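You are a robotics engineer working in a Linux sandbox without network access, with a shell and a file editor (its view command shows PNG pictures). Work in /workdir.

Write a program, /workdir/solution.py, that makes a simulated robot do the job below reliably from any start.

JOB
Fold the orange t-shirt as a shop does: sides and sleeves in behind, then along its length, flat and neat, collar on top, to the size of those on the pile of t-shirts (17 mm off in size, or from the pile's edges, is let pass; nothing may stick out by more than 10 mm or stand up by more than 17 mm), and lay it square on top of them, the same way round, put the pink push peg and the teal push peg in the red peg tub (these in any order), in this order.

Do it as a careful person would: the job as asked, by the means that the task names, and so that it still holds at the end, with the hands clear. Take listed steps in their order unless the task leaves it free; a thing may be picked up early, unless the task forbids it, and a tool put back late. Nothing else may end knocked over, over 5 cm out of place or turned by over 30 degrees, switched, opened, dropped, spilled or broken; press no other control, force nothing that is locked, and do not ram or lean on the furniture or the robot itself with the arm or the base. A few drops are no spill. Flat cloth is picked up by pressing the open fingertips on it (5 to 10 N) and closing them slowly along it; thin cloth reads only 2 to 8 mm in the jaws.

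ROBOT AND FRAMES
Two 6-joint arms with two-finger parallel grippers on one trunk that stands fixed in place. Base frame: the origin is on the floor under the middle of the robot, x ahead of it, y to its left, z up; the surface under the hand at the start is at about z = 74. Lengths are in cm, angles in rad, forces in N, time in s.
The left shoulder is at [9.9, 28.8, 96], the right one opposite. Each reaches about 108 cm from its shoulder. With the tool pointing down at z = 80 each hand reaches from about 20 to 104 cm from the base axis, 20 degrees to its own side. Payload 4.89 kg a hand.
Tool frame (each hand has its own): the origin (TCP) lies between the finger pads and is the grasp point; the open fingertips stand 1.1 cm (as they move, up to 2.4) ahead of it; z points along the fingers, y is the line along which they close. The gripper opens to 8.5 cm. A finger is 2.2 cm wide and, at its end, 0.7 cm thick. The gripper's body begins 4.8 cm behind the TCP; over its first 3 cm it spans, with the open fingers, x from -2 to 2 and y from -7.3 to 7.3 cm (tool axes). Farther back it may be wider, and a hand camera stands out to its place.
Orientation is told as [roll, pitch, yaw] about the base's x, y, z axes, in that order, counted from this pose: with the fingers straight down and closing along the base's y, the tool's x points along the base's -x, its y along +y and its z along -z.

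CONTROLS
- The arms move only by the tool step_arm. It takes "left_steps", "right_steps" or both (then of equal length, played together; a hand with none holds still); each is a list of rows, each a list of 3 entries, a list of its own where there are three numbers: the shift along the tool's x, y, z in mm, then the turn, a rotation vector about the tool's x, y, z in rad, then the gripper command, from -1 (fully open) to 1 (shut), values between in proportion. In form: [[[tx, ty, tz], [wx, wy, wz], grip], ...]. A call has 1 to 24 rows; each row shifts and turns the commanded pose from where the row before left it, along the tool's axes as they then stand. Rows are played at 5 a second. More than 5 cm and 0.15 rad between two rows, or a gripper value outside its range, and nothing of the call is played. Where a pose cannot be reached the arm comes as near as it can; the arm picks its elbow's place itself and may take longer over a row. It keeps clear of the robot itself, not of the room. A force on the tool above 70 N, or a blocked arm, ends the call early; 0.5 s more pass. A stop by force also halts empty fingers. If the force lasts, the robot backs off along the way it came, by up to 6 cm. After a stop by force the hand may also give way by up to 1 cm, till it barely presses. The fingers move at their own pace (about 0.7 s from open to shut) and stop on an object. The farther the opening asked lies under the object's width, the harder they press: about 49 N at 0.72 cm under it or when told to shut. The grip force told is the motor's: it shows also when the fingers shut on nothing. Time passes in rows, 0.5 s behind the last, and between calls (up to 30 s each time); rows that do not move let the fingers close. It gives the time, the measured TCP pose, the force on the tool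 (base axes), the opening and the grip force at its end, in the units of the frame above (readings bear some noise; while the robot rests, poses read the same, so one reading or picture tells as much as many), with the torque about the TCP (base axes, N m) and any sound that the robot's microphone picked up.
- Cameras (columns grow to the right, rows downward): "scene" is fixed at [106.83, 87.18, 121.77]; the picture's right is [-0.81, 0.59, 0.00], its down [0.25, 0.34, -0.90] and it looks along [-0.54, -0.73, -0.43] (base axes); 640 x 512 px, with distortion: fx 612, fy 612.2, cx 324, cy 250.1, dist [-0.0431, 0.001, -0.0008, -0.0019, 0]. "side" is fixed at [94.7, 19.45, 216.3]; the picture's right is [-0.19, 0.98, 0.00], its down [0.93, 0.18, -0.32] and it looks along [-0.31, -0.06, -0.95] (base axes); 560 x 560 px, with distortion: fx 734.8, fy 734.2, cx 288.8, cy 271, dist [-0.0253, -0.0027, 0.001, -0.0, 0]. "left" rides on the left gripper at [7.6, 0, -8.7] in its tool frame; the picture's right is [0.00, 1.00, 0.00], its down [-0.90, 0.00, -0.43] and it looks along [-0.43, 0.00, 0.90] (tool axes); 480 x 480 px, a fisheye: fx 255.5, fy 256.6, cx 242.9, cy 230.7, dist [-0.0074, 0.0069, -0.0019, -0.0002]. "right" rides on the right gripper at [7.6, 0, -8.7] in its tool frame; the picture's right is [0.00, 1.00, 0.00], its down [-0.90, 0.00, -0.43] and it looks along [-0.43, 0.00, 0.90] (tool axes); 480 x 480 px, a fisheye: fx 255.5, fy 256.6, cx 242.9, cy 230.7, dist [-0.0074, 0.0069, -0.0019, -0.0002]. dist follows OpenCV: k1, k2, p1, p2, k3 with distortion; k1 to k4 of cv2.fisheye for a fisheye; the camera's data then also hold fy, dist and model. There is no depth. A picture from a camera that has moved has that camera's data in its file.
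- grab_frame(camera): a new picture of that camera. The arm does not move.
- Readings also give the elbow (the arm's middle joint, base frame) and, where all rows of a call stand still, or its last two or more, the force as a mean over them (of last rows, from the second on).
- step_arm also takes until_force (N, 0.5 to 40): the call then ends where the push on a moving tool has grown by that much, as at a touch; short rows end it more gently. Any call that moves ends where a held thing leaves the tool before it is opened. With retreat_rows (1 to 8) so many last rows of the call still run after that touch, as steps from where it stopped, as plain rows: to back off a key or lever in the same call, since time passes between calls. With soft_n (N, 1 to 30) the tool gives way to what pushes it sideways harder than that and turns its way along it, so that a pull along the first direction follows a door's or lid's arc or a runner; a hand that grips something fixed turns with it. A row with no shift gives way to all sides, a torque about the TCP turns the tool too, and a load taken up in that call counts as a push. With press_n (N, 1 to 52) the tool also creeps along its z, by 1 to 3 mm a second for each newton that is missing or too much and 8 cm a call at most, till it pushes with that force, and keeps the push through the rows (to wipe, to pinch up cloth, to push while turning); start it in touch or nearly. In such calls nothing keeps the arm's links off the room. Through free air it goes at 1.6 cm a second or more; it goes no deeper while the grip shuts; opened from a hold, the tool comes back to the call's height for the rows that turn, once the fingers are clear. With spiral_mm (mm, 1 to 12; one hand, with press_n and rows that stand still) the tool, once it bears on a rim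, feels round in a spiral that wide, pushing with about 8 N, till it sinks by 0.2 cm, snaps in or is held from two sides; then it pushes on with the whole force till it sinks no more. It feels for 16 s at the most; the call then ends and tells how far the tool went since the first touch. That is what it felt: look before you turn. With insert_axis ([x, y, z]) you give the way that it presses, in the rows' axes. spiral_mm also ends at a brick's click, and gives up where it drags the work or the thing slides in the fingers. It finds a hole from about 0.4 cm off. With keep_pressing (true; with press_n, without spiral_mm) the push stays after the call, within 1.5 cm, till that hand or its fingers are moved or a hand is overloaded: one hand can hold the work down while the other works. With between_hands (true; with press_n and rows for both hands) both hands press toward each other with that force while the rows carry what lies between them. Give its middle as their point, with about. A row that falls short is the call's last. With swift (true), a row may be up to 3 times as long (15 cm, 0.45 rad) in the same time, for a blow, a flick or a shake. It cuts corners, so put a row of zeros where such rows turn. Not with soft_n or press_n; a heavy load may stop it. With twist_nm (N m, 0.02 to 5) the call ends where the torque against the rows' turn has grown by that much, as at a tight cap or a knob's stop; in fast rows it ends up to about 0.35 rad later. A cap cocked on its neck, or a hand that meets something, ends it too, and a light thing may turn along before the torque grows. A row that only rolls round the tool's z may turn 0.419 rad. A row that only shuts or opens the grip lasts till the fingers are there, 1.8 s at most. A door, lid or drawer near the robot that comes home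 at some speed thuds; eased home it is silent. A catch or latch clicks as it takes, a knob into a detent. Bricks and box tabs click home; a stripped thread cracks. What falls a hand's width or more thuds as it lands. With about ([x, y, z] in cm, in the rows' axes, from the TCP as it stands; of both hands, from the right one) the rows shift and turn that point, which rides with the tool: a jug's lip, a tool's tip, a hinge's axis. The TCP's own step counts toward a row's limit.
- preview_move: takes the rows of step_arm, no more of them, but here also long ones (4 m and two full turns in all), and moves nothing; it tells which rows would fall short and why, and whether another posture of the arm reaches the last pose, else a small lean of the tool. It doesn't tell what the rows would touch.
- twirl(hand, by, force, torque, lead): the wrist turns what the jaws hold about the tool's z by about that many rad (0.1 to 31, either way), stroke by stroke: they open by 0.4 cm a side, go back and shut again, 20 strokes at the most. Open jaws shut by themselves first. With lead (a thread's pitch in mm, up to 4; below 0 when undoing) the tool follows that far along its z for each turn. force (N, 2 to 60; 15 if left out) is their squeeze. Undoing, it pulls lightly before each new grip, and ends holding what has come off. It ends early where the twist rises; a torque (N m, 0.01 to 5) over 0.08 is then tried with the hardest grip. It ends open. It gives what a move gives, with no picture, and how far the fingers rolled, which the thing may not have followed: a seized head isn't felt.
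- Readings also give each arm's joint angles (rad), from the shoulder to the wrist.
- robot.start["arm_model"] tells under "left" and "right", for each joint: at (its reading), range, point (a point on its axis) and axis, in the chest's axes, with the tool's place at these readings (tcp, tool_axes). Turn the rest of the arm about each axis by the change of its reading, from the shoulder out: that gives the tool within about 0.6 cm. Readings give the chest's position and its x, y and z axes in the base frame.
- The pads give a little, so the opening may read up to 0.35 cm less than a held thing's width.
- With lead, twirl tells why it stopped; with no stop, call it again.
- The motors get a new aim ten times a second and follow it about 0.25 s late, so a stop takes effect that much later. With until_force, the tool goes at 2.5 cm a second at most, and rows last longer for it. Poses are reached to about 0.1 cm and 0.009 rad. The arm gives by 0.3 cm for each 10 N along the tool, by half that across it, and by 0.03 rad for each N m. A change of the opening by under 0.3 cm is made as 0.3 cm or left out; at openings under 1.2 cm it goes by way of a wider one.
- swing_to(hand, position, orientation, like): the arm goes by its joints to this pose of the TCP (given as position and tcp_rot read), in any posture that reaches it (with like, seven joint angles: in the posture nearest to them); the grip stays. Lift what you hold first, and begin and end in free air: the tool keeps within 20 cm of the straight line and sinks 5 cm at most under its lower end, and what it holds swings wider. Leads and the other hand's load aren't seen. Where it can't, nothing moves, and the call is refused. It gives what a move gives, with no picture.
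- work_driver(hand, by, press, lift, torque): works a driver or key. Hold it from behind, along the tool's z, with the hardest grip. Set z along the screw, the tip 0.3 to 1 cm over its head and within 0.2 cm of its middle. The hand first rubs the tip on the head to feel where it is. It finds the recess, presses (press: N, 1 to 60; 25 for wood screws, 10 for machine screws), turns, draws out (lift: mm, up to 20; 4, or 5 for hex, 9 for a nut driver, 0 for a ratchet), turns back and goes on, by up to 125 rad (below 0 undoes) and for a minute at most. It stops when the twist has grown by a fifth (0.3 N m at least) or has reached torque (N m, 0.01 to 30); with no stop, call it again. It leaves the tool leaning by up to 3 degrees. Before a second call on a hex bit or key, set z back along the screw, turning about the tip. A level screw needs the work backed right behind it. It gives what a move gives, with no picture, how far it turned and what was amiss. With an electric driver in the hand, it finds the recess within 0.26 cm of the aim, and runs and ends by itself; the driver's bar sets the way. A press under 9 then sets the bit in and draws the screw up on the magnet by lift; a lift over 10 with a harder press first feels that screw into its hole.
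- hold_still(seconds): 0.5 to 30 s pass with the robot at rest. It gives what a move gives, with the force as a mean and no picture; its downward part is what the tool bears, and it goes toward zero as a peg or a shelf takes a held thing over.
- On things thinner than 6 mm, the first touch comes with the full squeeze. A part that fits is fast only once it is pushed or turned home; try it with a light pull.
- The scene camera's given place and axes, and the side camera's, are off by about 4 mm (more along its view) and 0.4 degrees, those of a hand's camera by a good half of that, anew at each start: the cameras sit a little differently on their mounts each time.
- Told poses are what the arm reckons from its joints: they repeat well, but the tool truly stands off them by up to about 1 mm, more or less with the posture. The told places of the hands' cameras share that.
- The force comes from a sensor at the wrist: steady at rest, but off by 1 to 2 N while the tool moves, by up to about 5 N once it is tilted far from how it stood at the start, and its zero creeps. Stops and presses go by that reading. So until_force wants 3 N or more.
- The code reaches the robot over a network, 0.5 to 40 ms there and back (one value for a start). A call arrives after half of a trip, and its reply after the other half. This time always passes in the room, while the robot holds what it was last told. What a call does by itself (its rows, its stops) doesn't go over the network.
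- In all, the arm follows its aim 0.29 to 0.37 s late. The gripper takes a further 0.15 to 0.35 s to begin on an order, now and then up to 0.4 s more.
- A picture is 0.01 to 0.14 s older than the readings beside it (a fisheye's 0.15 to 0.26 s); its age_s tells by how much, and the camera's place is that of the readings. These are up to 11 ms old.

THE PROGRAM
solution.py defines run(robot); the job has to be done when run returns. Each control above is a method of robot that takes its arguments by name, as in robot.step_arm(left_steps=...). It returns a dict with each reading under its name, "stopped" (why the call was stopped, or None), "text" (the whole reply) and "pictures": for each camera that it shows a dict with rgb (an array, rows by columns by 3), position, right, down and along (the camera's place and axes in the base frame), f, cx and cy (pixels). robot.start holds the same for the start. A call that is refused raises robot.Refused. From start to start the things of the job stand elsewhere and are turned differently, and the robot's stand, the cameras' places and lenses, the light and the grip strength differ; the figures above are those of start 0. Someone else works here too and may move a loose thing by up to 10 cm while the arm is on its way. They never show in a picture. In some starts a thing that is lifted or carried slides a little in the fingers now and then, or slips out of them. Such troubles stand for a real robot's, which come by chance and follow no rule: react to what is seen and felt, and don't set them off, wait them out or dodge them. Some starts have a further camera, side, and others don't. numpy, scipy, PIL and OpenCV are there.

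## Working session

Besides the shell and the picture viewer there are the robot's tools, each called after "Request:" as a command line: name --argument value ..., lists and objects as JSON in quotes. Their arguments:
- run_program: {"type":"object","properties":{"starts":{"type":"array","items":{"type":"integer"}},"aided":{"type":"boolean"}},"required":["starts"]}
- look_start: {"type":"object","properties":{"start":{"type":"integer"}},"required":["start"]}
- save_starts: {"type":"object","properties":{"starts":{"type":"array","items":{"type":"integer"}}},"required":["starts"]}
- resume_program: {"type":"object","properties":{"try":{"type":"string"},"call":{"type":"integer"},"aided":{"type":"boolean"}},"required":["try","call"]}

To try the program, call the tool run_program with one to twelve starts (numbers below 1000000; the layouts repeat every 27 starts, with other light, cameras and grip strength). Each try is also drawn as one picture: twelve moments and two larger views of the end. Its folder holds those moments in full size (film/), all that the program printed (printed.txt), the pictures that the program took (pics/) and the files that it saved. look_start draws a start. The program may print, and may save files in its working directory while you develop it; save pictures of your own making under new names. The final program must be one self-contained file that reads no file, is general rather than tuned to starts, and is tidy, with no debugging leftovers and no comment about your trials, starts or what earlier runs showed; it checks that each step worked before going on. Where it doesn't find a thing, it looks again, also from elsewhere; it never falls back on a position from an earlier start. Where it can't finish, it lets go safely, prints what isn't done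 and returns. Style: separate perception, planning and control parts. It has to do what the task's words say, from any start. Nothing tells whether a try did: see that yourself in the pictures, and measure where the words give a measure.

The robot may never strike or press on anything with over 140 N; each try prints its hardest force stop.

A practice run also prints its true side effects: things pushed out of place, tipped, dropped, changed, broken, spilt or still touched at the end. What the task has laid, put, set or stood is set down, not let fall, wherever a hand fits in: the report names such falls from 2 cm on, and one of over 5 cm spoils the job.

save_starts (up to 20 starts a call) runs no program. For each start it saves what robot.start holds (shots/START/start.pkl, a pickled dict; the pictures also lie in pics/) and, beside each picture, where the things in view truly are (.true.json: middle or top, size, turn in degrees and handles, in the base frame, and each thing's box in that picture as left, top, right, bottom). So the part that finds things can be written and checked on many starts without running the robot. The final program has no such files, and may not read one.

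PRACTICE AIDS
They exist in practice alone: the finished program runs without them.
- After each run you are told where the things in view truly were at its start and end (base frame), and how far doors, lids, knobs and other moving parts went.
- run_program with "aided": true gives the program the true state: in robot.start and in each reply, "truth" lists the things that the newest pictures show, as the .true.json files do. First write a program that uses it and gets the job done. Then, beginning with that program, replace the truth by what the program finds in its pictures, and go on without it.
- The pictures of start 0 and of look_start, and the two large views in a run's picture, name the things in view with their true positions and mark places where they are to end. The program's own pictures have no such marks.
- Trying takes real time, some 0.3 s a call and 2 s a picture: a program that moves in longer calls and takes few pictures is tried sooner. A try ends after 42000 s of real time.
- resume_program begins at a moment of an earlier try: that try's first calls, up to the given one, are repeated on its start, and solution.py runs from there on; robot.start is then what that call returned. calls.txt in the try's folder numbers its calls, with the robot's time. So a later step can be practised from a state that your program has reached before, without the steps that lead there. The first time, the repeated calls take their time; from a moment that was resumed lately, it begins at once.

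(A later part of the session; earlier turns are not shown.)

```bash
cd /workdir; cat fin/c_arm.py fin/d_fold.py
```

```text
# ================================================================ planning: the arms

STRETCH = 80.0       # shoulder to wrist, with the elbow still bent
TWIST = 2.95         # travel of the last joint to either side


class Pose(namedtuple("Pose", "tip yaw tilt width")):
    """A hand: place of the shut fingertips, yaw (the camera is behind it, the jaws close across it),
    tilt (a level vector: where the fingers point, times their angle) and opening."""

    @classmethod
    def from_axes(cls, tip, axes, width, near_yaw):
        tilt = heading(bearing(axes[:, 2])) * np.arccos(np.clip(-axes[2, 2], -1, 1))
        yaw = bearing(turned(np.cross(UP, tilt), 1) @ -axes[:, 0])
        return cls(tip, near_yaw + wrap(yaw - near_yaw), tilt, width)

    def axes(self):
        (x, y, _), ahead = self.tilt, heading(self.yaw)
        return turned(np.array([y, -x, 0]), 1) @ np.column_stack([-ahead, heading(self.yaw + np.pi / 2), -UP])

    def blend(self, other, share):
        return Pose(*(a + share * (b - a) for a, b in zip(self, other)))

    def shifted(self, vector):
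        return self._replace(tip=self.tip + vector)

    def opened(self, width):
        return self._replace(width=width)

    def heel(self):
        """How far the fingertips' corners stand below their middle."""
        return 1.1 * abs(np.sin(self.tilt @ heading(self.yaw))) * UP


def shortening(width):
    """How far open fingertips stand behind shut ones."""
    return 1.3 * (width / WIDE) ** 2.3


def shoulder(hand):
    return np.array([6.0, 42.0 * SIDE[hand], 96.0])


def outward(hand, point):
    return heading(bearing(point - shoulder(hand)))


def distance(hand, point):
    return float(np.linalg.norm((point - shoulder(hand))[:2]))


def nearer_hand(point):
    return min(HANDS, key=lambda hand: distance(hand, point))


Posture = namedtuple("Posture", "stretch twist plane links trunk_gap")


def posture(hand, pose):
    """Solves the arm for a pose; links are capsules (end, end, radius)."""
    side, base = SIDE[hand], shoulder(hand)
    x, y, z = pose.axes().T
    tcp = pose.tip - TIP * z
    wrist = tcp - 24.2 * z
    plane = bearing(wrist - base) + side * np.arcsin(min(13.4 / distance(hand, wrist), 1))
    ahead, normal = heading(plane), side * heading(plane + np.pi / 2)
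    hinge = side * np.cross(z, normal)
    hinge /= np.linalg.norm(hinge)
    knuckle = wrist - 10 * hinge
    forearm = knuckle + 12.7 * normal
    out, rise = (forearm - base) @ ahead, forearm[2] - base[2]
    stretch = np.hypot(out, rise)
    lift = np.arctan2(rise, out) + np.arccos(min((stretch ** 2 + 42.5 ** 2 - 39.2 ** 2) / (85 * stretch), 1))
    elbow = base + 42.5 * (np.cos(lift) * ahead + np.sin(lift) * UP)
    links = [(base - 13.8 * normal, elbow - 13.8 * normal, 5.6), (elbow - 13.8 * normal, elbow + 2 * normal, 6.0),
             (elbow, forearm, 4.3), (forearm + 3 * normal, knuckle, 4.2), (knuckle - 4 * hinge, wrist, 4.2),
             (wrist - 4 * z, tcp - 8 * z, 4.2), (tcp - 8 * z, tcp + z, 2.5),
             (tcp - 7 * z - 5 * y, tcp - 7 * z + 5 * y, 2.2), (tcp - 10 * z - 6 * x, tcp - 9 * z + 8.5 * x, 2.2)]
    trunk_gap = np.hypot(max(knuckle[0] - 16, 0), max(knuckle[2] - 80, 0)) - 6.15
    return Posture(stretch, np.arctan2(x @ np.cross(z, hinge), -x @ hinge), plane, links, trunk_gap)


def arm_gap(left, right):
    share = np.linspace(0, 1, 9)[:, None]
    points = [np.vstack([a + share * (b - a) for a, b, _ in arm.links]) for arm in (left, right)]
    radii = [np.repeat([radius for _, _, radius in arm.links], 9) for arm in (left, right)]
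    apart = np.linalg.norm(points[0][:, None] - points[1][None], axis=2)
    return float((apart - radii[0][:, None] - radii[1][None]).min())


def hand_room(pose, boxes):
    """Least distance of fingers, knuckles, body and camera, taken as balls, from some boxes."""
    half = pose.width / 2
    pairs = [(half + 0.1, -0.9 - shortening(pose.width), 0.8), (half + 1.0, -4.6, 1.4), (4.6 + 0.16 * half, -8.9, 1.9)]
    balls = np.array([(0, side * y, z, radius) for y, z, radius in pairs for side in (1, -1)]
                     + [(0, 0, -12, 4.0), (7.6, 0, -12.5, 2.6)])
    centres = pose.tip + balls[:, :3] @ pose.axes().T
    return min(((box.distance(centres) - balls[:, 3]).min() for box in boxes), default=np.inf)


def interpolate(now, keys, step=4.6):
    """Poses of both hands, one row apart, from now through the keys (each hand -> Pose)."""
    path = [now]
    for key in keys:
        goal, rows = {**now, **key}, 1
        for hand in key:
            way, lean = (np.linalg.norm(a - b) for a, b in ((goal[hand].tip, now[hand].tip), (goal[hand].tilt, now[hand].tilt)))
            rows = max(rows, way / step, way / 4.6 + 0.5 * lean, np.hypot(goal[hand].yaw - now[hand].yaw, lean) / 0.135)
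        rows = int(np.ceil(rows - 0.01))
        path += [{hand: now[hand].blend(goal[hand], (row + 1) / rows) for hand in HANDS} for row in range(rows)]
        now = goal
    return path


def fault(path, boxes=(), margin=0.0):
    """Why the arms cannot take up these pairs of poses, or None."""
    for poses in path:
        arms = [posture(hand, poses[hand]) for hand in HANDS]
        if any(arm.stretch > STRETCH + 1.3 or abs(arm.twist) > TWIST + 0.08 for arm in arms):
            return "a hand would get out of reach"
        if arm_gap(*arms) < 2.5 + margin:
            return "the arms would meet"
        if any(arm.trunk_gap < 0.3 * margin for arm in arms):
            return "a wrist would meet the trunk"
        if any(hand_room(pose, boxes) < 0.1 + 0.4 * margin for pose in poses.values()):
            return "a hand would knock against something"
    return None


def reachable(hand, pose, level=False):
    """The pose, leant from the shoulder as far as the arm needs. With level, both fingertips stay equally high."""
    radial, plane = outward(hand, pose.tip), posture(hand, pose).plane
    skew = wrap(bearing(radial) - pose.yaw, np.pi)
    for extra in np.arange(0, 1.3, 0.025):
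        yaw = pose.yaw + (np.clip(skew, -extra, extra) if level else 0)
        yaw = float(np.clip(yaw, plane - TWIST + 0.05, plane + TWIST - 0.05))
        tilt = pose.tilt + extra * radial
        if level:
            tilt = heading(yaw) * (pose.tilt @ heading(pose.yaw) + extra * np.sign(heading(yaw) @ radial))
        trial = Pose(pose.tip, yaw, tilt, pose.width)
        trial = trial.shifted(trial.heel())
        if posture(hand, trial).stretch <= STRETCH:
            if np.linalg.norm(tilt) > 1.0 or (tilt @ heading(yaw) > 0.7 and pose.tip[2] < TABLE + 5):
                break
            return trial
    raise Trouble(f"the {hand} hand cannot reach {np.round(pose.tip).tolist()}")


def fitted(poses, level=False):
    """Poses of both hands, leant as far as the arms need to get there and to stay clear of each other."""
    poses = {hand: reachable(hand, pose, level) for hand, pose in poses.items()}
    arms = {hand: posture(hand, pose) for hand, pose in poses.items()}
    for _ in range(8):
        options = [(arm_gap(*arms.values()) + 0.15, None, None, None)]
        if options[0][0] > 5.0:
            break
        for hand, turn in product(HANDS, np.arange(0, 2 * np.pi, np.pi if level else np.pi / 2)):
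            pose = poses[hand]._replace(tilt=poses[hand].tilt + 0.06 * heading(poses[hand].yaw + turn))
            arm = posture(hand, pose)
            if arm.stretch <= STRETCH and abs(arm.twist) <= TWIST and np.linalg.norm(pose.tilt) < 0.9:
                options.append((arm_gap(arm, arms[OTHER[hand]]), hand, pose, arm))
        _, hand, pose, arm = max(options, key=lambda option: option[0])
        if hand is None:
            break
        poses[hand], arms[hand] = pose.shifted(pose.heel() - poses[hand].heel()), arm
    return poses


def displaced(poses, vector):
    return fitted({hand: pose.shifted(vector - pose.heel()) for hand, pose in poses.items()})


def resting(hand):
    return Pose(np.array([52.0, 54.0 * SIDE[hand], TABLE + 28]), 0.0, UPRIGHT, WIDE)


def vantage(hand, point, height=26.0, width=WIDE):
    """A pose from which the hand's camera looks down on a point, from as near above it as the arm gets."""
    tip = np.array([point[0] + 6.0, point[1], TABLE + height])
    tip -= outward(hand, tip) * max(0.0, distance(hand, tip) - 88)
    return reachable(hand, Pose(tip, 0.0, UPRIGHT, width))


# ================================================================ planning: the folds

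SHOULDER_GRIP, HEM_GRIP = 40.6, 2.0      # where the first fold line is taken, counted from the hem
ON_TABLE = 37.3      # length of the turned shirt that stays on the table; the collar end hangs over the edge
HEM_OVERHANG = 0.6   # how far the hem is laid over that edge
PINCH = 2.8          # opening from which an edge of the cloth is pinched

# The hands take the cloth at grip and move by slide along inward as they close; the rest are lists of poses.
Fold = namedtuple("Fold", "grip inward slide lift lay release")
# The hand that takes the shoulder, the side (1 or -1) that is folded first, and the frame in which the shirt is laid.
Flip = namedtuple("Flip", "collar_hand side target")


def workable(boxes, make, *arguments, margin=1.0):
    """The moves of a fold, or None if the arms cannot play them."""
    try:
        fold = make(*arguments)
        path = interpolate(displaced(fold.grip, HOVER), [fold.grip, *fold.lift, *fold.lay, *fold.release])
    except Trouble:
        return None
    return None if fault(path, boxes, margin) else fold


def letting_go(poses, width, way, track, converge=0.0):
    """Opens the jaws where they are and takes them off the cloth along a track of (way, height).
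    With converge, the hands slant toward each other."""
    ways = {hand: way - SIDE[hand] * converge * np.cross(UP, way) for hand in HANDS}
    return [fitted({hand: pose.opened(width).shifted(along * ways[hand] + height * UP - pose.heel())
                    for hand, pose in poses.items()})
            for along, height in [(0, 0.05), (0.05, 0.1), (0.1, 0.15), *track]]


def flip_moves(shirt, flip):
    """Lifts the shirt by one fold line, turns it round and lays it on its face with that side on top."""
    collar_hand, side, target = flip
    line_v, taper, jaws = 9.5, 0.025, 3.2    # the fold line's place and slant, and the opening for a pinch on it
    drag = 1.5                               # how far the lower sleeve is drawn over the table to stretch it
    spin = SIDE[collar_hand]
    middle, (cuff_u, cuff_v) = (SHOULDER_GRIP + HEM_GRIP) / 2, HALF_SHIRT[3]
    shirt = shirt.moved(middle, side * line_v, side * taper).moved(-middle, -side * line_v)
    first, last, unturned = shirt.yaw, wrap(target.yaw - np.pi) + spin * np.pi, 0.25 * spin
    length = cuff_v + line_v - jaws / 2

    def both(pivot, yaw, z, trail=0.0, width=0.0, splay=0.0):
        """The hands on the fold line, given by its point level with the cuff."""
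        line = Frame(pivot, yaw)
        tilt = side * trail * line.v
        collar = Pose(line.at(SHOULDER_GRIP - cuff_u, 0, z), yaw - spin * np.pi, tilt - splay * line.u, width)
        hem = Pose(line.at(HEM_GRIP - cuff_u, 0, z), yaw, tilt, width)
        return fitted({collar_hand: collar, OTHER[collar_hand]: hem}, width > 0)

    lift = [both(shirt.at(cuff_u - back, side * (line_v - inward)), first, z) for back, inward, z in ((0, 2, 7), (1, 8, 20))]
    hung = shirt.at(middle - 3, side * (line_v - 12))
    landing = target.at(cuff_u, side * (cuff_v + drag + 1)) - (cuff_u - middle) * heading(last - unturned)
    for t in np.linspace(0, 1, 9):
        yaw = first + (last - unturned - first) * t
        centre = hung + (landing - hung) * t ** 2 - (4 * np.sin(np.pi * t), 0, 0)
        lift.append(both(centre + (cuff_u - middle) * heading(yaw), yaw, length + 2, splay=0.3 * t))
    lay = []
    for t in (0, 0.12, 0.25, 0.42, 0.6, 0.8, 0.92, 1):
        lead = 0.5 * np.sin(np.pi * t) ** 0.7
        across = cuff_v - length * t - lead + drag * (1 - t) + 0.4 * t
        lay.append(both(target.at(cuff_u, side * across), last - unturned * max(0, 0.8 - t / 0.3),
                        length * (1 - t) + lead / 2 + 1.3 * t, 0.4 * t ** 2, splay=0.3 * (1 - t / 2)))
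    grip = both(shirt.at(cuff_u, side * line_v), first, 0.6, 0, jaws)
    return Fold(grip, -side * shirt.v, 0.0, lift, lay, letting_go(lay[-1], 2.2, -side * target.v, [(1.6, 2.5), (2, 8)]))


def flap_moves(shirt, hem_hand):
    """Takes the open side by its hem corner and its cuff and turns it over onto the back."""
    frame, side, taken = shirt.frame, shirt.side, PINCH / 2
    cuff_u, cuff_v = frame.local(shirt.cuff.at(side * 2.5, -taken))
    # For each hand: its place (u, v), the slant of the cloth's edge there, and the v about which it swings.
    holds = {hem_hand: (2.2, shirt.hem - taken, 0.0, FOLD - 1.2),
             OTHER[hem_hand]: (cuff_u, side * cuff_v, wrap(shirt.cuff.yaw - frame.yaw, np.pi), FOLD + 0.4)}

    def both(out, up, z, trail, width=0.0):
        """The hands on their arcs; out and up are shares of each arc's radius."""
        poses = {}
        for hand, (u, v, slant, hinge) in holds.items():
            radius = v - taken - hinge
            tip = frame.at(u, side * (hinge + out * radius + (taken if width else 0)), 0.9 * up * radius + z)
            poses[hand] = Pose(tip, wrap(frame.yaw - np.pi) + slant * out, side * trail * frame.v, width)
        return fitted(poses, width > 0)

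    lift = [both(0.85, 0.45, 0.3, 0.05), both(0.45, 0.85, 0.5, 0.15), both(0, 1, 0.8, 0.3)]
    lay = [both(-0.45, 0.75, 1.0, 0.5), both(-0.8, 0.35, 1.1, 0.5), both(-1, 0, 1.3, 0.5)]
    release = letting_go(lay[-1], 2.6, -side * frame.v, [(4.5, 1.2), (5.5, 4), (5.5, 8)])
    return Fold(both(1, 0, 0.6, 0, PINCH), -side * frame.v, taken, lift, lay, release)


def plan_flap(shirt, boxes, margins):
    """The moves that turn the open side in, with the first of these margins that can be kept, or None."""
    hands = sorted(HANDS, key=lambda hand: distance(hand, shirt.frame.at(2, shirt.side * 10)))
    folds = (workable(boxes, flap_moves, shirt, hand, margin=margin) for margin in margins for hand in hands)
    return next(filter(None, folds), None)


def abreast(frame, u, z, spread, pitch=0.0, width=0.0, lean=0.2, skew=0.0):
    """Both hands side by side across a frame that points away from the robot, cameras outward.
    They pitch with the fingers toward u, and lean with the fingers toward each other."""
    poses = {}
    for hand, side in SIDE.items():
        yaw = frame.yaw - side * np.pi / 2
        axes = turned(frame.v, -pitch) @ turned(frame.u, -side * lean) @ Pose(None, yaw, UPRIGHT, width).axes()
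        poses[hand] = Pose.from_axes(frame.at(u + skew * side * spread, side * spread, z), axes, width, yaw)
    return fitted(poses, width > 0 and pitch == 0)


def from_edge(frame, edge):
    """For a frame that points at the robot: one on the table's edge that points back at it, and the way between them."""
    away = Frame(frame.o, wrap(frame.yaw - np.pi))
    depth = edge.local(away.o)[0] / (away.u @ edge.u)
    return away.moved(-depth), depth


def halving_moves(strip, edge):
    """Takes the hem and lays it on the collar end, just over the table's edge."""
    away, depth = from_edge(strip.frame, edge)
    hem, skew = away.moved(depth), strip.end[1]
    spread, inset, lean = min(strip.width(1), 2 * FOLD) / 2 - 2.0, 1.3, 0.28
    crease = (depth + HEM_OVERHANG) / 2
    radius = crease - inset - PINCH / 2
    arc = []
    for t in np.radians([18, 42, 66, 90, 114, 138, 160, 180]):
        z = radius * np.sin(t) * (1 - 0.15 * abs(np.sin(t)) ** 0.5) + 1.9 * t / np.pi
        arc.append(abreast(hem, radius * np.cos(t) - crease, z, spread, 0.65 * min(1, t / 2.4), 0, lean, skew * (1 - t / np.pi)))
    release = letting_go(arc[-1], 2.6, -hem.u, [(3.5, 1.2), (4.5, 4), (4.5, 8)])
    return Fold(abreast(hem, -inset, 1.3, spread, 0, PINCH, lean, skew), -hem.u, PINCH / 2, arc[:4], arc[4:], release)


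# ================================================================ planning: the folded shirt

LANE = 7.1           # where the hands take the packet, from its middle line
PRESSED = 0.35       # height over the pile at which fingertips bear on the folded shirt with about 10 N

# hang is the length of the packet below the fingers, which hold it at spread to either side of offset.
Scoop = namedtuple("Scoop", "approach close lift hang offset spread")
Laying = namedtuple("Laying", "bring lay release")


def scoop_moves(packet, edge, lanes, bite):
    """Takes all layers of the packet where they overhang the table's edge, and lifts it until it hangs.
    Each hand comes along its lane (hand -> distance from the middle line) and reaches over the edge by bite."""
    offset, spread = (lanes["left"] - lanes["right"]) / 2, (lanes["left"] + lanes["right"]) / 2
    away, depth = from_edge(packet.frame.moved(0, -offset), edge)
    skew, hang, lean = np.tan(away.yaw - edge.yaw), depth - bite - 0.85, 0.29 + 0.065 * (LANE - spread)

    def jaws(u, z, width):
        """The poses with the lower fingertips at this place, counted from the table's edge."""
        return {hand: pose.shifted(pose.axes() @ (0, np.sign(pose.axes()[2, 1]) * width / 2, shortening(width)))
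                for hand, pose in abreast(away, u, z, spread, pitch, width, lean, skew).items()}

    for pitch in np.arange(0.9, 0.5, -0.02):
        approach = [jaws(u, z, WIDE) for u, z in ((-5.5, 0), (-4.2, -3.0), (-2.2, -3.0), (-0.9, -2.0))]
        if all(posture(hand, pose).trunk_gap > 0.4 for poses in approach for hand, pose in poses.items()):
            break
    close = [jaws(-0.6, -0.9, 6.5), jaws(-0.5, 0.5, 4.2), jaws(bite / 2 - 0.2, 0.7, 2.4), jaws(bite, 0.7, 1.2)]
    close += [jaws(bite, 0.7, 0.0)] * 3
    lift = [abreast(away, depth - hang * np.cos(t), 0.7 + hang * np.sin(t), spread, pitch * (1 - t / 1.9), 0, lean)
            for t in (0.3, 0.7, 1.1, 1.5)]
    lift.append(abreast(away, depth, hang + KINDS["pile"].top + 4, spread, 0.15, 0, lean))
    return Scoop(approach, close, lift, hang, offset, spread)


def laying_moves(scoop, pile):
    """Sets the hanging packet's fold on the pile's near edge, lays it down away from there and draws the collar out."""
    near, hang, spread = pile_top(pile).moved(-HALF_PACKET, scoop.offset), scoop.hang, scoop.spread
    radius = hang - 3.5      # the rest lies down on the pile first, so that the fold does not slip off
    lay = [abreast(near, -2.5, radius + 0.5, spread, 0.1)]
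    lay += [abreast(near, radius * np.cos(t) - 0.5, radius * np.sin(t) + 1.2 * np.cos(t), spread)
            for t in np.radians([80, 62, 44, 26, 12])]
    lay.append(abreast(near, hang - 0.6, 1.3, spread))
    release = letting_go(lay[-1], 3.4, near.u, [(4.0, 1.4), (5.2, 1.0), (5.2, -0.2), (5.2, 4), (4.5, 9)], 0.35)
    return Laying([abreast(near, -4.5, hang + 4, spread, 0.15)], lay, release)


def both_hands(frame, u, v, z, width=WIDE):
    """Both hands to either side of a frame's middle line, with their fingertips at this height."""
    return abreast(frame, u, z - shortening(width), v, 0, width)


def right_hand(frame, u, v, z, width=WIDE):
    """The right hand alone, with its fingertips at this place."""
    pose = Pose(frame.at(u, v, z - shortening(width)), frame.yaw + np.pi / 2, UPRIGHT, width)
    return {"right": reachable("right", pose, True)}


def stroke(top, fingers, v, height):
    """Strokes a collar that stands up over to its side, at this height, and presses it down."""
    track = [(0.5, 11), (0.5, height + 0.4), (6.5, height), *[(8.6, height - 0.4)] * 3, *[(8.6, PRESSED)] * 2, (8.6, 7)]
    return [fingers(top, u, v, z, 1.4) for u, z in track]


def pat(top, fingers, u, v):
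    """Presses straight down, so that nothing is dragged along."""
    return [fingers(top, u, v, z) for z in (7, PRESSED, PRESSED, 7)]


def spreading(laid, v):
    """One fingertip holds the shirt down while the jaws open, so that the other one draws a shoulder out flat."""
    widths = [3.0, 3.0, *np.linspace(3.6, WIDE, 9), WIDE, WIDE]
    track = [(widths[0], 7), *((width, 0.8) for width in widths), (WIDE, 7)]
    return [right_hand(laid, 4.0 + width / 2, v, z, width) for width, z in track]


def smoothing_moves(top, height):
    """Two rounds of touches that flatten the shirt on the pile, of both hands and of one; each begins and ends in the air."""
    middle = (4.8, 0), (1.6, 0), (-1.6, 2.3), (-1.6, -2.3), (-4.8, -2.3), (-4.8, 2.3)
    return [[stroke(top, both_hands, 6.0, height), *(pat(top, both_hands, u, 6.8) for u in (4.8, 1.6, -1.6, -4.8))],
            [stroke(top, right_hand, 0, height), *(pat(top, right_hand, u, v) for u, v in middle)]]


def squaring_moves(laid, top):
    """The fingertips of both hands bear on the folded shirt and slide it to the middle of the pile's top.
    They go a little farther, since the cloth gives."""
    way, turn = laid.local(top.o), wrap(top.yaw - laid.yaw)
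    goal = laid.moved(*(way + np.clip(0.6 * way, -0.8, 0.8)), turn + np.clip(turn, -0.09, 0.09))
    return [both_hands(frame, 0, 6.5, z) for frame, z in ((laid, 9), (laid, PRESSED), (goal, PRESSED), (goal, 9))]
```

```bash
cd /workdir; cat fin/e_plan.py fin/f_arms.py
```

```text
# ================================================================ planning: pile and pegs

SPARE_REACH = 2.5    # what the left hand can do beyond its easy reach
PEG_SQUEEZE = 1.45   # opening asked for on a peg
PEG_ROOM = 2.5       # between a peg and the shirt

Push = namedtuple("Push", "hand keys after swept")


def out_of_reach(pile):
    """By how much the pile is too far for the left hand to help lay the shirt on it with ease."""
    return max(distance("left", pile.frame.at(8.5, 8.2)) - 98.5, distance("left", pile.frame.at(-13.5, 8.2)) - 97.0, 0.0)


def slid(pile, side, length, slip, bend):
    """The pile after a push on one side (0 to 3; 0 is the near one) along an arc that slants and bends to the left."""
    frame = pile.frame
    way = length * heading(frame.yaw + side * np.pi / 2 + slip + bend * length / 2)
    return pile._replace(frame=Frame(frame.o + way, frame.yaw + bend * length))


def push_moves(pile, side, length, slip, bend, boxes):
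    """Two open fingertips, leant so as to touch only the lowest shirt, push the pile along an arc."""
    piles = [slid(pile, side, share * length, slip, bend) for share in (0, 0.33, 0.67, 1)]
    frames = [box.frame.moved(0, 0, side * np.pi / 2) for box in piles]
    track = [frames[0].moved(-2.6), *frames, frames[-1].moved(-2.5)]
    half = (pile.width if side % 2 else pile.length) / 2
    for lean, roll, hand in product((0.45, 0.25, 0.1, 0.0), (0.0, 0.13), HANDS[::-1]):
        back, z = half + 1.1 * np.cos(lean) - 1.3 * np.sin(lean), 0.4 + 1.1 * np.sin(lean) - 1.3 * np.cos(lean) + 4.6 * roll
        roll *= np.sign(frames[0].v @ outward(hand, pile.frame.o))
        offset = np.clip(-half * slip - 80 * bend, -1.5, 1.5) - 10 * roll
        plane = bearing(frames[0].at(-back) - shoulder(hand))
        over_pile = wrap(frames[0].yaw + np.pi - plane)
        yaw = plane + (over_pile if abs(over_pile) < 2.3 else wrap(frames[0].yaw - plane)) - frames[0].yaw
        low = [Pose(frame.at(-back, offset, z), frame.yaw + yaw, lean * frame.u + roll * frame.v, WIDE) for frame in track]
        if any(posture(hand, pose).stretch > STRETCH for pose in low):
            continue
        before, after = (reachable(hand, pose.shifted(12 * UP)) for pose in (low[0], low[-1]))
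        keys = [{hand: pose} for pose in (before, *low, after)]
        if not fault(interpolate({OTHER[hand]: resting(OTHER[hand]), **keys[0]}, keys[1:]), boxes, 1.0):
            trail = [frame.at(-back - 2, offset + v)[:2] for frame in track for v in (6, -6)]
            return Push(hand, keys, piles[-1], hull(np.vstack([*(box.outline() for box in piles), trail])))
    return None


def plan_push(pile, miss, edge, boxes):
    """The push that does most to bring miss(pile) to zero, or None if none helps."""
    options, before = [], miss(pile)
    for side, slip, bend in product(range(4), (-0.28, -0.14, 0, 0.14, 0.28), (-0.012, 0, 0.012)):
        for length in np.arange(1.5, 33):
            after = slid(pile, side, length, slip, bend)
            if miss(after) > before or edge.local(after.outline())[:, 0].min() < 1 or room(after.outline(), boxes) < 1.2:
                break
            options.append((miss(after) + length * (0.15 + 0.1 * abs(slip) + 5 * abs(bend)), side, length, slip, bend))
    for cost, *arc in sorted(options)[:200]:
        push = cost < before and push_moves(pile, *arc, boxes)
        if push:
            return push
    return None


def plan_fetch(pile, edge, boxes):
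    """Up to three pushes that bring the pile into both hands' reach, or None."""
    pushes = []
    while out_of_reach(pile) > SPARE_REACH:
        push = len(pushes) < 3 and plan_push(pile, out_of_reach, edge, boxes)
        if not push:
            return None
        pushes.append(push)
        pile = push.after
    return pushes


def peg_grip(hand, peg, boxes, width=4.4):
    """A pose that has the peg between its open fingers, or None."""
    plane = bearing(peg.frame.o - shoulder(hand))
    yaw = plane + wrap(peg.frame.yaw - plane, np.pi)
    for along, turn, opening, lean in product((0, 2.2, -2.2), (0, -np.sign(yaw - plane) * np.pi), (width, 3.2), (0, 0.2, -0.2)):
        pose = Pose(peg.frame.at(along, 0, 0.35 + abs(lean)), yaw + turn, lean * peg.frame.v, opening)
        try:
            keys = [{hand: reachable(hand, pose.shifted(z * UP))} for z in (12, 0)]
        except Trouble:
            return None
        path = interpolate({OTHER[hand]: resting(OTHER[hand]), **keys[0]}, keys[1:], 2)
        if abs(pose.yaw - keys[1][hand].yaw) < 0.01 and np.linalg.norm(keys[1][hand].tilt) < 0.3 and not fault(path, boxes, 0.8):
            return keys[1][hand]
    return None


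def holding_at(hand, grip, peg, goal):
    """The pose that holds the peg at the goal as the grip holds it where it lies."""
    plane = bearing(goal.frame.o - shoulder(hand))
    turn = plane + wrap(grip.yaw + goal.frame.yaw - peg.frame.yaw - plane, np.pi) - grip.yaw
    spin = turned(UP, turn)
    return Pose(goal.frame.o + spin @ (grip.tip - peg.frame.o), grip.yaw + turn, spin @ grip.tilt, PEG_SQUEEZE)


def free_spot(peg, hand, tub, edge, boxes, keep_out):
    """A clear place where this hand can lay a peg, if possible one from which it can be taken to the tub."""
    taker = nearer_hand(tub.frame.o)
    spots = [peg._replace(frame=edge.moved(u, v)) for u in np.arange(8, 50, 3) for v in np.arange(-66, 67, 3)]
    spots = [spot for spot in spots if 40 < distance(hand, spot.frame.o) < 88]
    detour = 20 if len(keep_out) > 1 else 200
    spots.sort(key=lambda spot: np.linalg.norm(spot.frame.o - peg.frame.o) + detour * (distance(taker, spot.frame.o) > 86))
    for margin, spot in product((4.5, 3.0), spots):
        if (room(spot.outline(), boxes) > 2 * margin - 2.5 and all(room(area, [spot]) > margin for area in keep_out)
                and peg_grip(hand, spot, boxes)):
            return spot
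    raise Trouble("there is no free place to lay a peg")


def tub_place(peg, tub, others):
    """Where a peg goes in the tub: lengthwise beside the middle, as far as may be from those in it."""
    places = [peg._replace(frame=tub.frame.moved(0, 0, turn).moved(0, v)) for turn in (0, np.pi / 2) for v in (1.9, -1.9)]
    return max(places, key=lambda place: min(room(place.outline(), others), 1.0))


# ================================================================ planning: the whole

def effort(hand, point):
    """Grows with the lean that a hand needs to get to a point."""
    return max(0.0, distance(hand, point) + 0.009 * (point[2] - TABLE) ** 2 - 90) ** 2


def packet_box(frame):
    """The room that the packet takes, from the frame of the turned shirt."""
    return Box(frame.moved(30), 24, 20, 4)


def flip_options(shirt, edge, things):
    """Places to lay the shirt on its face, collar toward the robot, and which hand takes which end; easiest first."""
    options = []
    for collar_hand, side, y in product(HANDS, (1, -1), shirt.o[1] + np.arange(-21, 22, 1.5)):
        hem_hand, target = OTHER[collar_hand], edge.moved(ON_TABLE, y, np.pi)
        outline = target.world(half_folded(side))
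        cost = (effort(collar_hand, shirt.at(SHOULDER_GRIP, side * FOLD)) + 0.05 * (y - 5) ** 2
                + effort(hem_hand, target.at(HEM_GRIP, -side * (FOLD + 2)))
                + 0.5 * effort(hem_hand, target.at(HEM_GRIP, side * 17, 25))
                + 1.5 * (effort("left", target.at(2.3, -7)) + effort("right", target.at(2.3, 7))))
        free = room(outline, [things["tub"], things["pile"]])
        cost += 8 * max(0, 5 - free) ** 2 + sum(25 for name in PEGS if room(outline, [things[name]]) < PEG_ROOM)
        if free > 1.5:
            options.append((cost, Flip(collar_hand, side, target)))
    return [flip for _, flip in sorted(options, key=lambda option: option[0])]


def plan_flip(shirt, edge, things):
    """The easiest way to turn the shirt over after which all the other steps can be done too."""
    boxes, fetches = [things["tub"], things["pile"]], {}
    for margin, flip in product((2.0, 1.0), flip_options(shirt, edge, things)):
        target, side = flip.target, flip.side
        inner, outer = HALF_SHIRT[2:4] * (1, side)
        lying = HalfFolded(target, side, 16.3, target.moved(*(inner + outer) / 2, bearing(side * (outer - inner))))
        if not (workable(boxes, flip_moves, shirt, flip, margin=margin) and plan_flap(lying, boxes, [margin])
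                and workable(boxes, halving_moves, Strip(target, np.poly1d([0.0, 0.0]), np.poly1d([2 * FOLD])), edge)):
            continue
        if target.o[1] not in fetches:
            fetches[target.o[1]] = plan_fetch(things["pile"], edge, [things["tub"], packet_box(target)])
        if fetches[target.o[1]] is not None:
            return flip
    raise Trouble("there is no room within reach to turn the shirt over")


# ================================================================ control: the arms

CLOTH = 0.04         # the least that shut jaws read with cloth between them
ALL_LAYERS = (0.6, 0.5, 0.41, CLOTH)     # the least accepted with the folded shirt between them, try by try


def grip_command(width):
    return float(np.clip(1 - 2 * width / WIDE, -1, 1))


def row(before, after):
    """The step_arm row that leads from one pose to the next."""
    old, new = before.axes(), after.axes()
    shift = after.tip - before.tip - TIP * (new - old)[:, 2]
    return [(10 * old.T @ shift).tolist(), Rotation.from_matrix(old.T @ new).as_rotvec().tolist(), grip_command(after.width)]


class Arms:
    """Moves the hands through poses and reads them back."""

    def __init__(self, robot):
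        self.robot = robot
        self.reading = robot.start
        self.aim = {hand: resting(hand) for hand in HANDS}
        self.loads = {}          # hand -> the opening under which its load is gone

    def pose(self, hand):
        axes = Rotation.from_euler("xyz", self.reading[hand + "_tcp_rot"]).as_matrix() @ np.diag([-1.0, 1, -1])
        return Pose.from_axes(self.reading[hand + "_position"] + TIP * axes[:, 2], axes, self.aim[hand].width, self.aim[hand].yaw)

    def poses(self):
        return {hand: self.pose(hand) for hand in HANDS}

    def opening(self, hand):
        return self.reading[hand + "_grip_width"]

    def empty_hands(self):
        return [hand for hand, least in self.loads.items() if self.opening(hand) < least]

    def pictures(self, hands=HANDS):
        return [Picture(self.robot.grab_frame(camera=hand)["pictures"][hand]) for hand in hands]

    def call(self, rows, **options):
        try:
            self.reading = self.robot.step_arm(**{hand + "_steps": steps for hand, steps in rows.items()}, **options)
        except self.robot.Refused as refusal:
            raise Trouble(f"a move was refused ({refusal})") from None
        return self.reading["stopped"]

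    def miss(self, poses):
        """How far the hands are from these poses; a turn counts with the way of a point 8 cm off."""
        return max(np.linalg.norm(pose.tip - poses[hand].tip) + 8 * np.linalg.norm(pose.axes() - poses[hand].axes(), 2)
                   for hand, pose in self.poses().items())

    def move(self, keys, step=4.6, **options):
        """Plays poses (hand -> Pose) one after another. Returns whether an until_force touch ended it."""
        hands = [hand for hand in HANDS if any(hand in key for key in keys)]
        path, stalls = interpolate(self.poses(), keys, step), 0
        problem = fault(path[2:], margin=-1.0)
        if problem:
            raise Trouble(problem)
        while len(path) > 1:
            part = path[:25]
            stopped = self.call({hand: [row(a[hand], b[hand]) for a, b in zip(part, part[1:])] for hand in hands}, **options)
            self.aim = part[-1]
            if self.empty_hands() or (self.loads and "held thing left" in (stopped or "")):
                self.loads = {}
                raise Lost("something slipped out of a hand")
            if stopped and "until_force" in options:
                return True
            done = len(part) - 1
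            if stopped or self.miss(part[-1]) > 1.5:
                done, stalls = min(range(done), key=lambda index: self.miss(part[index])), stalls + 1
                self.aim = part[done]
                if stalls > 6 or "force" in (stopped or "") or self.miss(part[done]) > 6:
                    raise Trouble(f"the arms did not get through a move ({stopped or 'they fell short'})")
            path = interpolate(self.poses(), path[done + 1:], 1.5 * step)
        return False

    def travel(self, goal):
        """Takes empty hands to poses in free air: together if they can, else one after the other."""
        now = self.poses()
        up = {hand: reachable(hand, pose.shifted((TABLE + 13 - pose.tip[2]) * UP))
              for hand, pose in now.items() if pose.tip[2] < TABLE + 10.5}
        single = [{hand: pose} for hand, pose in goal.items()]
        halfway = {hand: (now[hand].yaw + goal.get(hand, now[hand]).yaw) / 2 for hand in HANDS}
        aside = [{hand: resting(hand)._replace(yaw=share * halfway[hand])} for share in (1, 0) for hand in HANDS]
        for first, then in product([[], *([key] for key in aside), aside[2:], aside[:1:-1]], ([goal], single, single[::-1])):
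            keys = [key for key in (up, *first, *then) if key]
            if not fault(interpolate(now, keys)[2:], margin=0.5):
                return self.move(keys + keys[-1:]) if keys else False
        raise Trouble("there is no free way for the arms")

    def press(self, hands, force, rows=4):
        self.call({hand: [[[0, 0, 0], [0, 0, 0], grip_command(self.aim[hand].width)]] * rows for hand in hands}, press_n=force)

    def pinch(self, hands, slide, force):
        """Presses the open fingertips on cloth and closes them slowly along it, while the hands move by slide."""
        start = self.aim[hands[0]].width
        self.press(hands, force)
        widths = [*np.arange(start, 1.3, -0.31), 0.0, 0.0, 0.0]
        rows = {}
        for hand in hands:
            shift = 10 * self.pose(hand).axes().T @ slide / start
            rows[hand] = [[(shift * (before - width) + (0.6 * (-1) ** index, 0, 0)).tolist(), [0, 0, 0], grip_command(width)]
                          for index, (before, width) in enumerate(zip(widths, widths[1:]))]
            self.aim = {**self.aim, hand: self.aim[hand].opened(0.0)}
        self.call(rows, press_n=force)

    def lift(self, keys, step):
        """Carries cloth through poses with both hands. If it escapes, goes back to where it began and returns False."""
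        keys = [self.poses(), *keys]
        self.loads = dict.fromkeys(HANDS, CLOTH)
        try:
            self.move(keys[1:2], step)
            self.move(keys[2:], step)
        except Lost:
            self.move(keys[min(range(len(keys)), key=lambda index: self.miss(keys[index]))::-1], step)
            return False
        self.loads = {}
        return True

    def let_go(self, hands=HANDS):
        """Opens the jaws where they are and lifts the hands off."""
        self.loads = {}
        self.move([{hand: self.pose(hand).shifted(0.1 * UP).opened(max(self.aim[hand].width, 3.0)) for hand in hands}] * 3)
        self.travel({})

    def set_down(self):
        """Lowers whatever the hands hold until it touches, and lets go of it."""
        self.loads = {}
        shut = {hand: pose for hand, pose in self.poses().items() if pose.width < 2}
        if shut:
            sink = min(pose.tip[2] for pose in shut.values()) - TABLE - 0.3
            self.move([{hand: pose.shifted(-sink * UP) for hand, pose in shut.items()}], 2.0, until_force=5)
        self.let_go()
```

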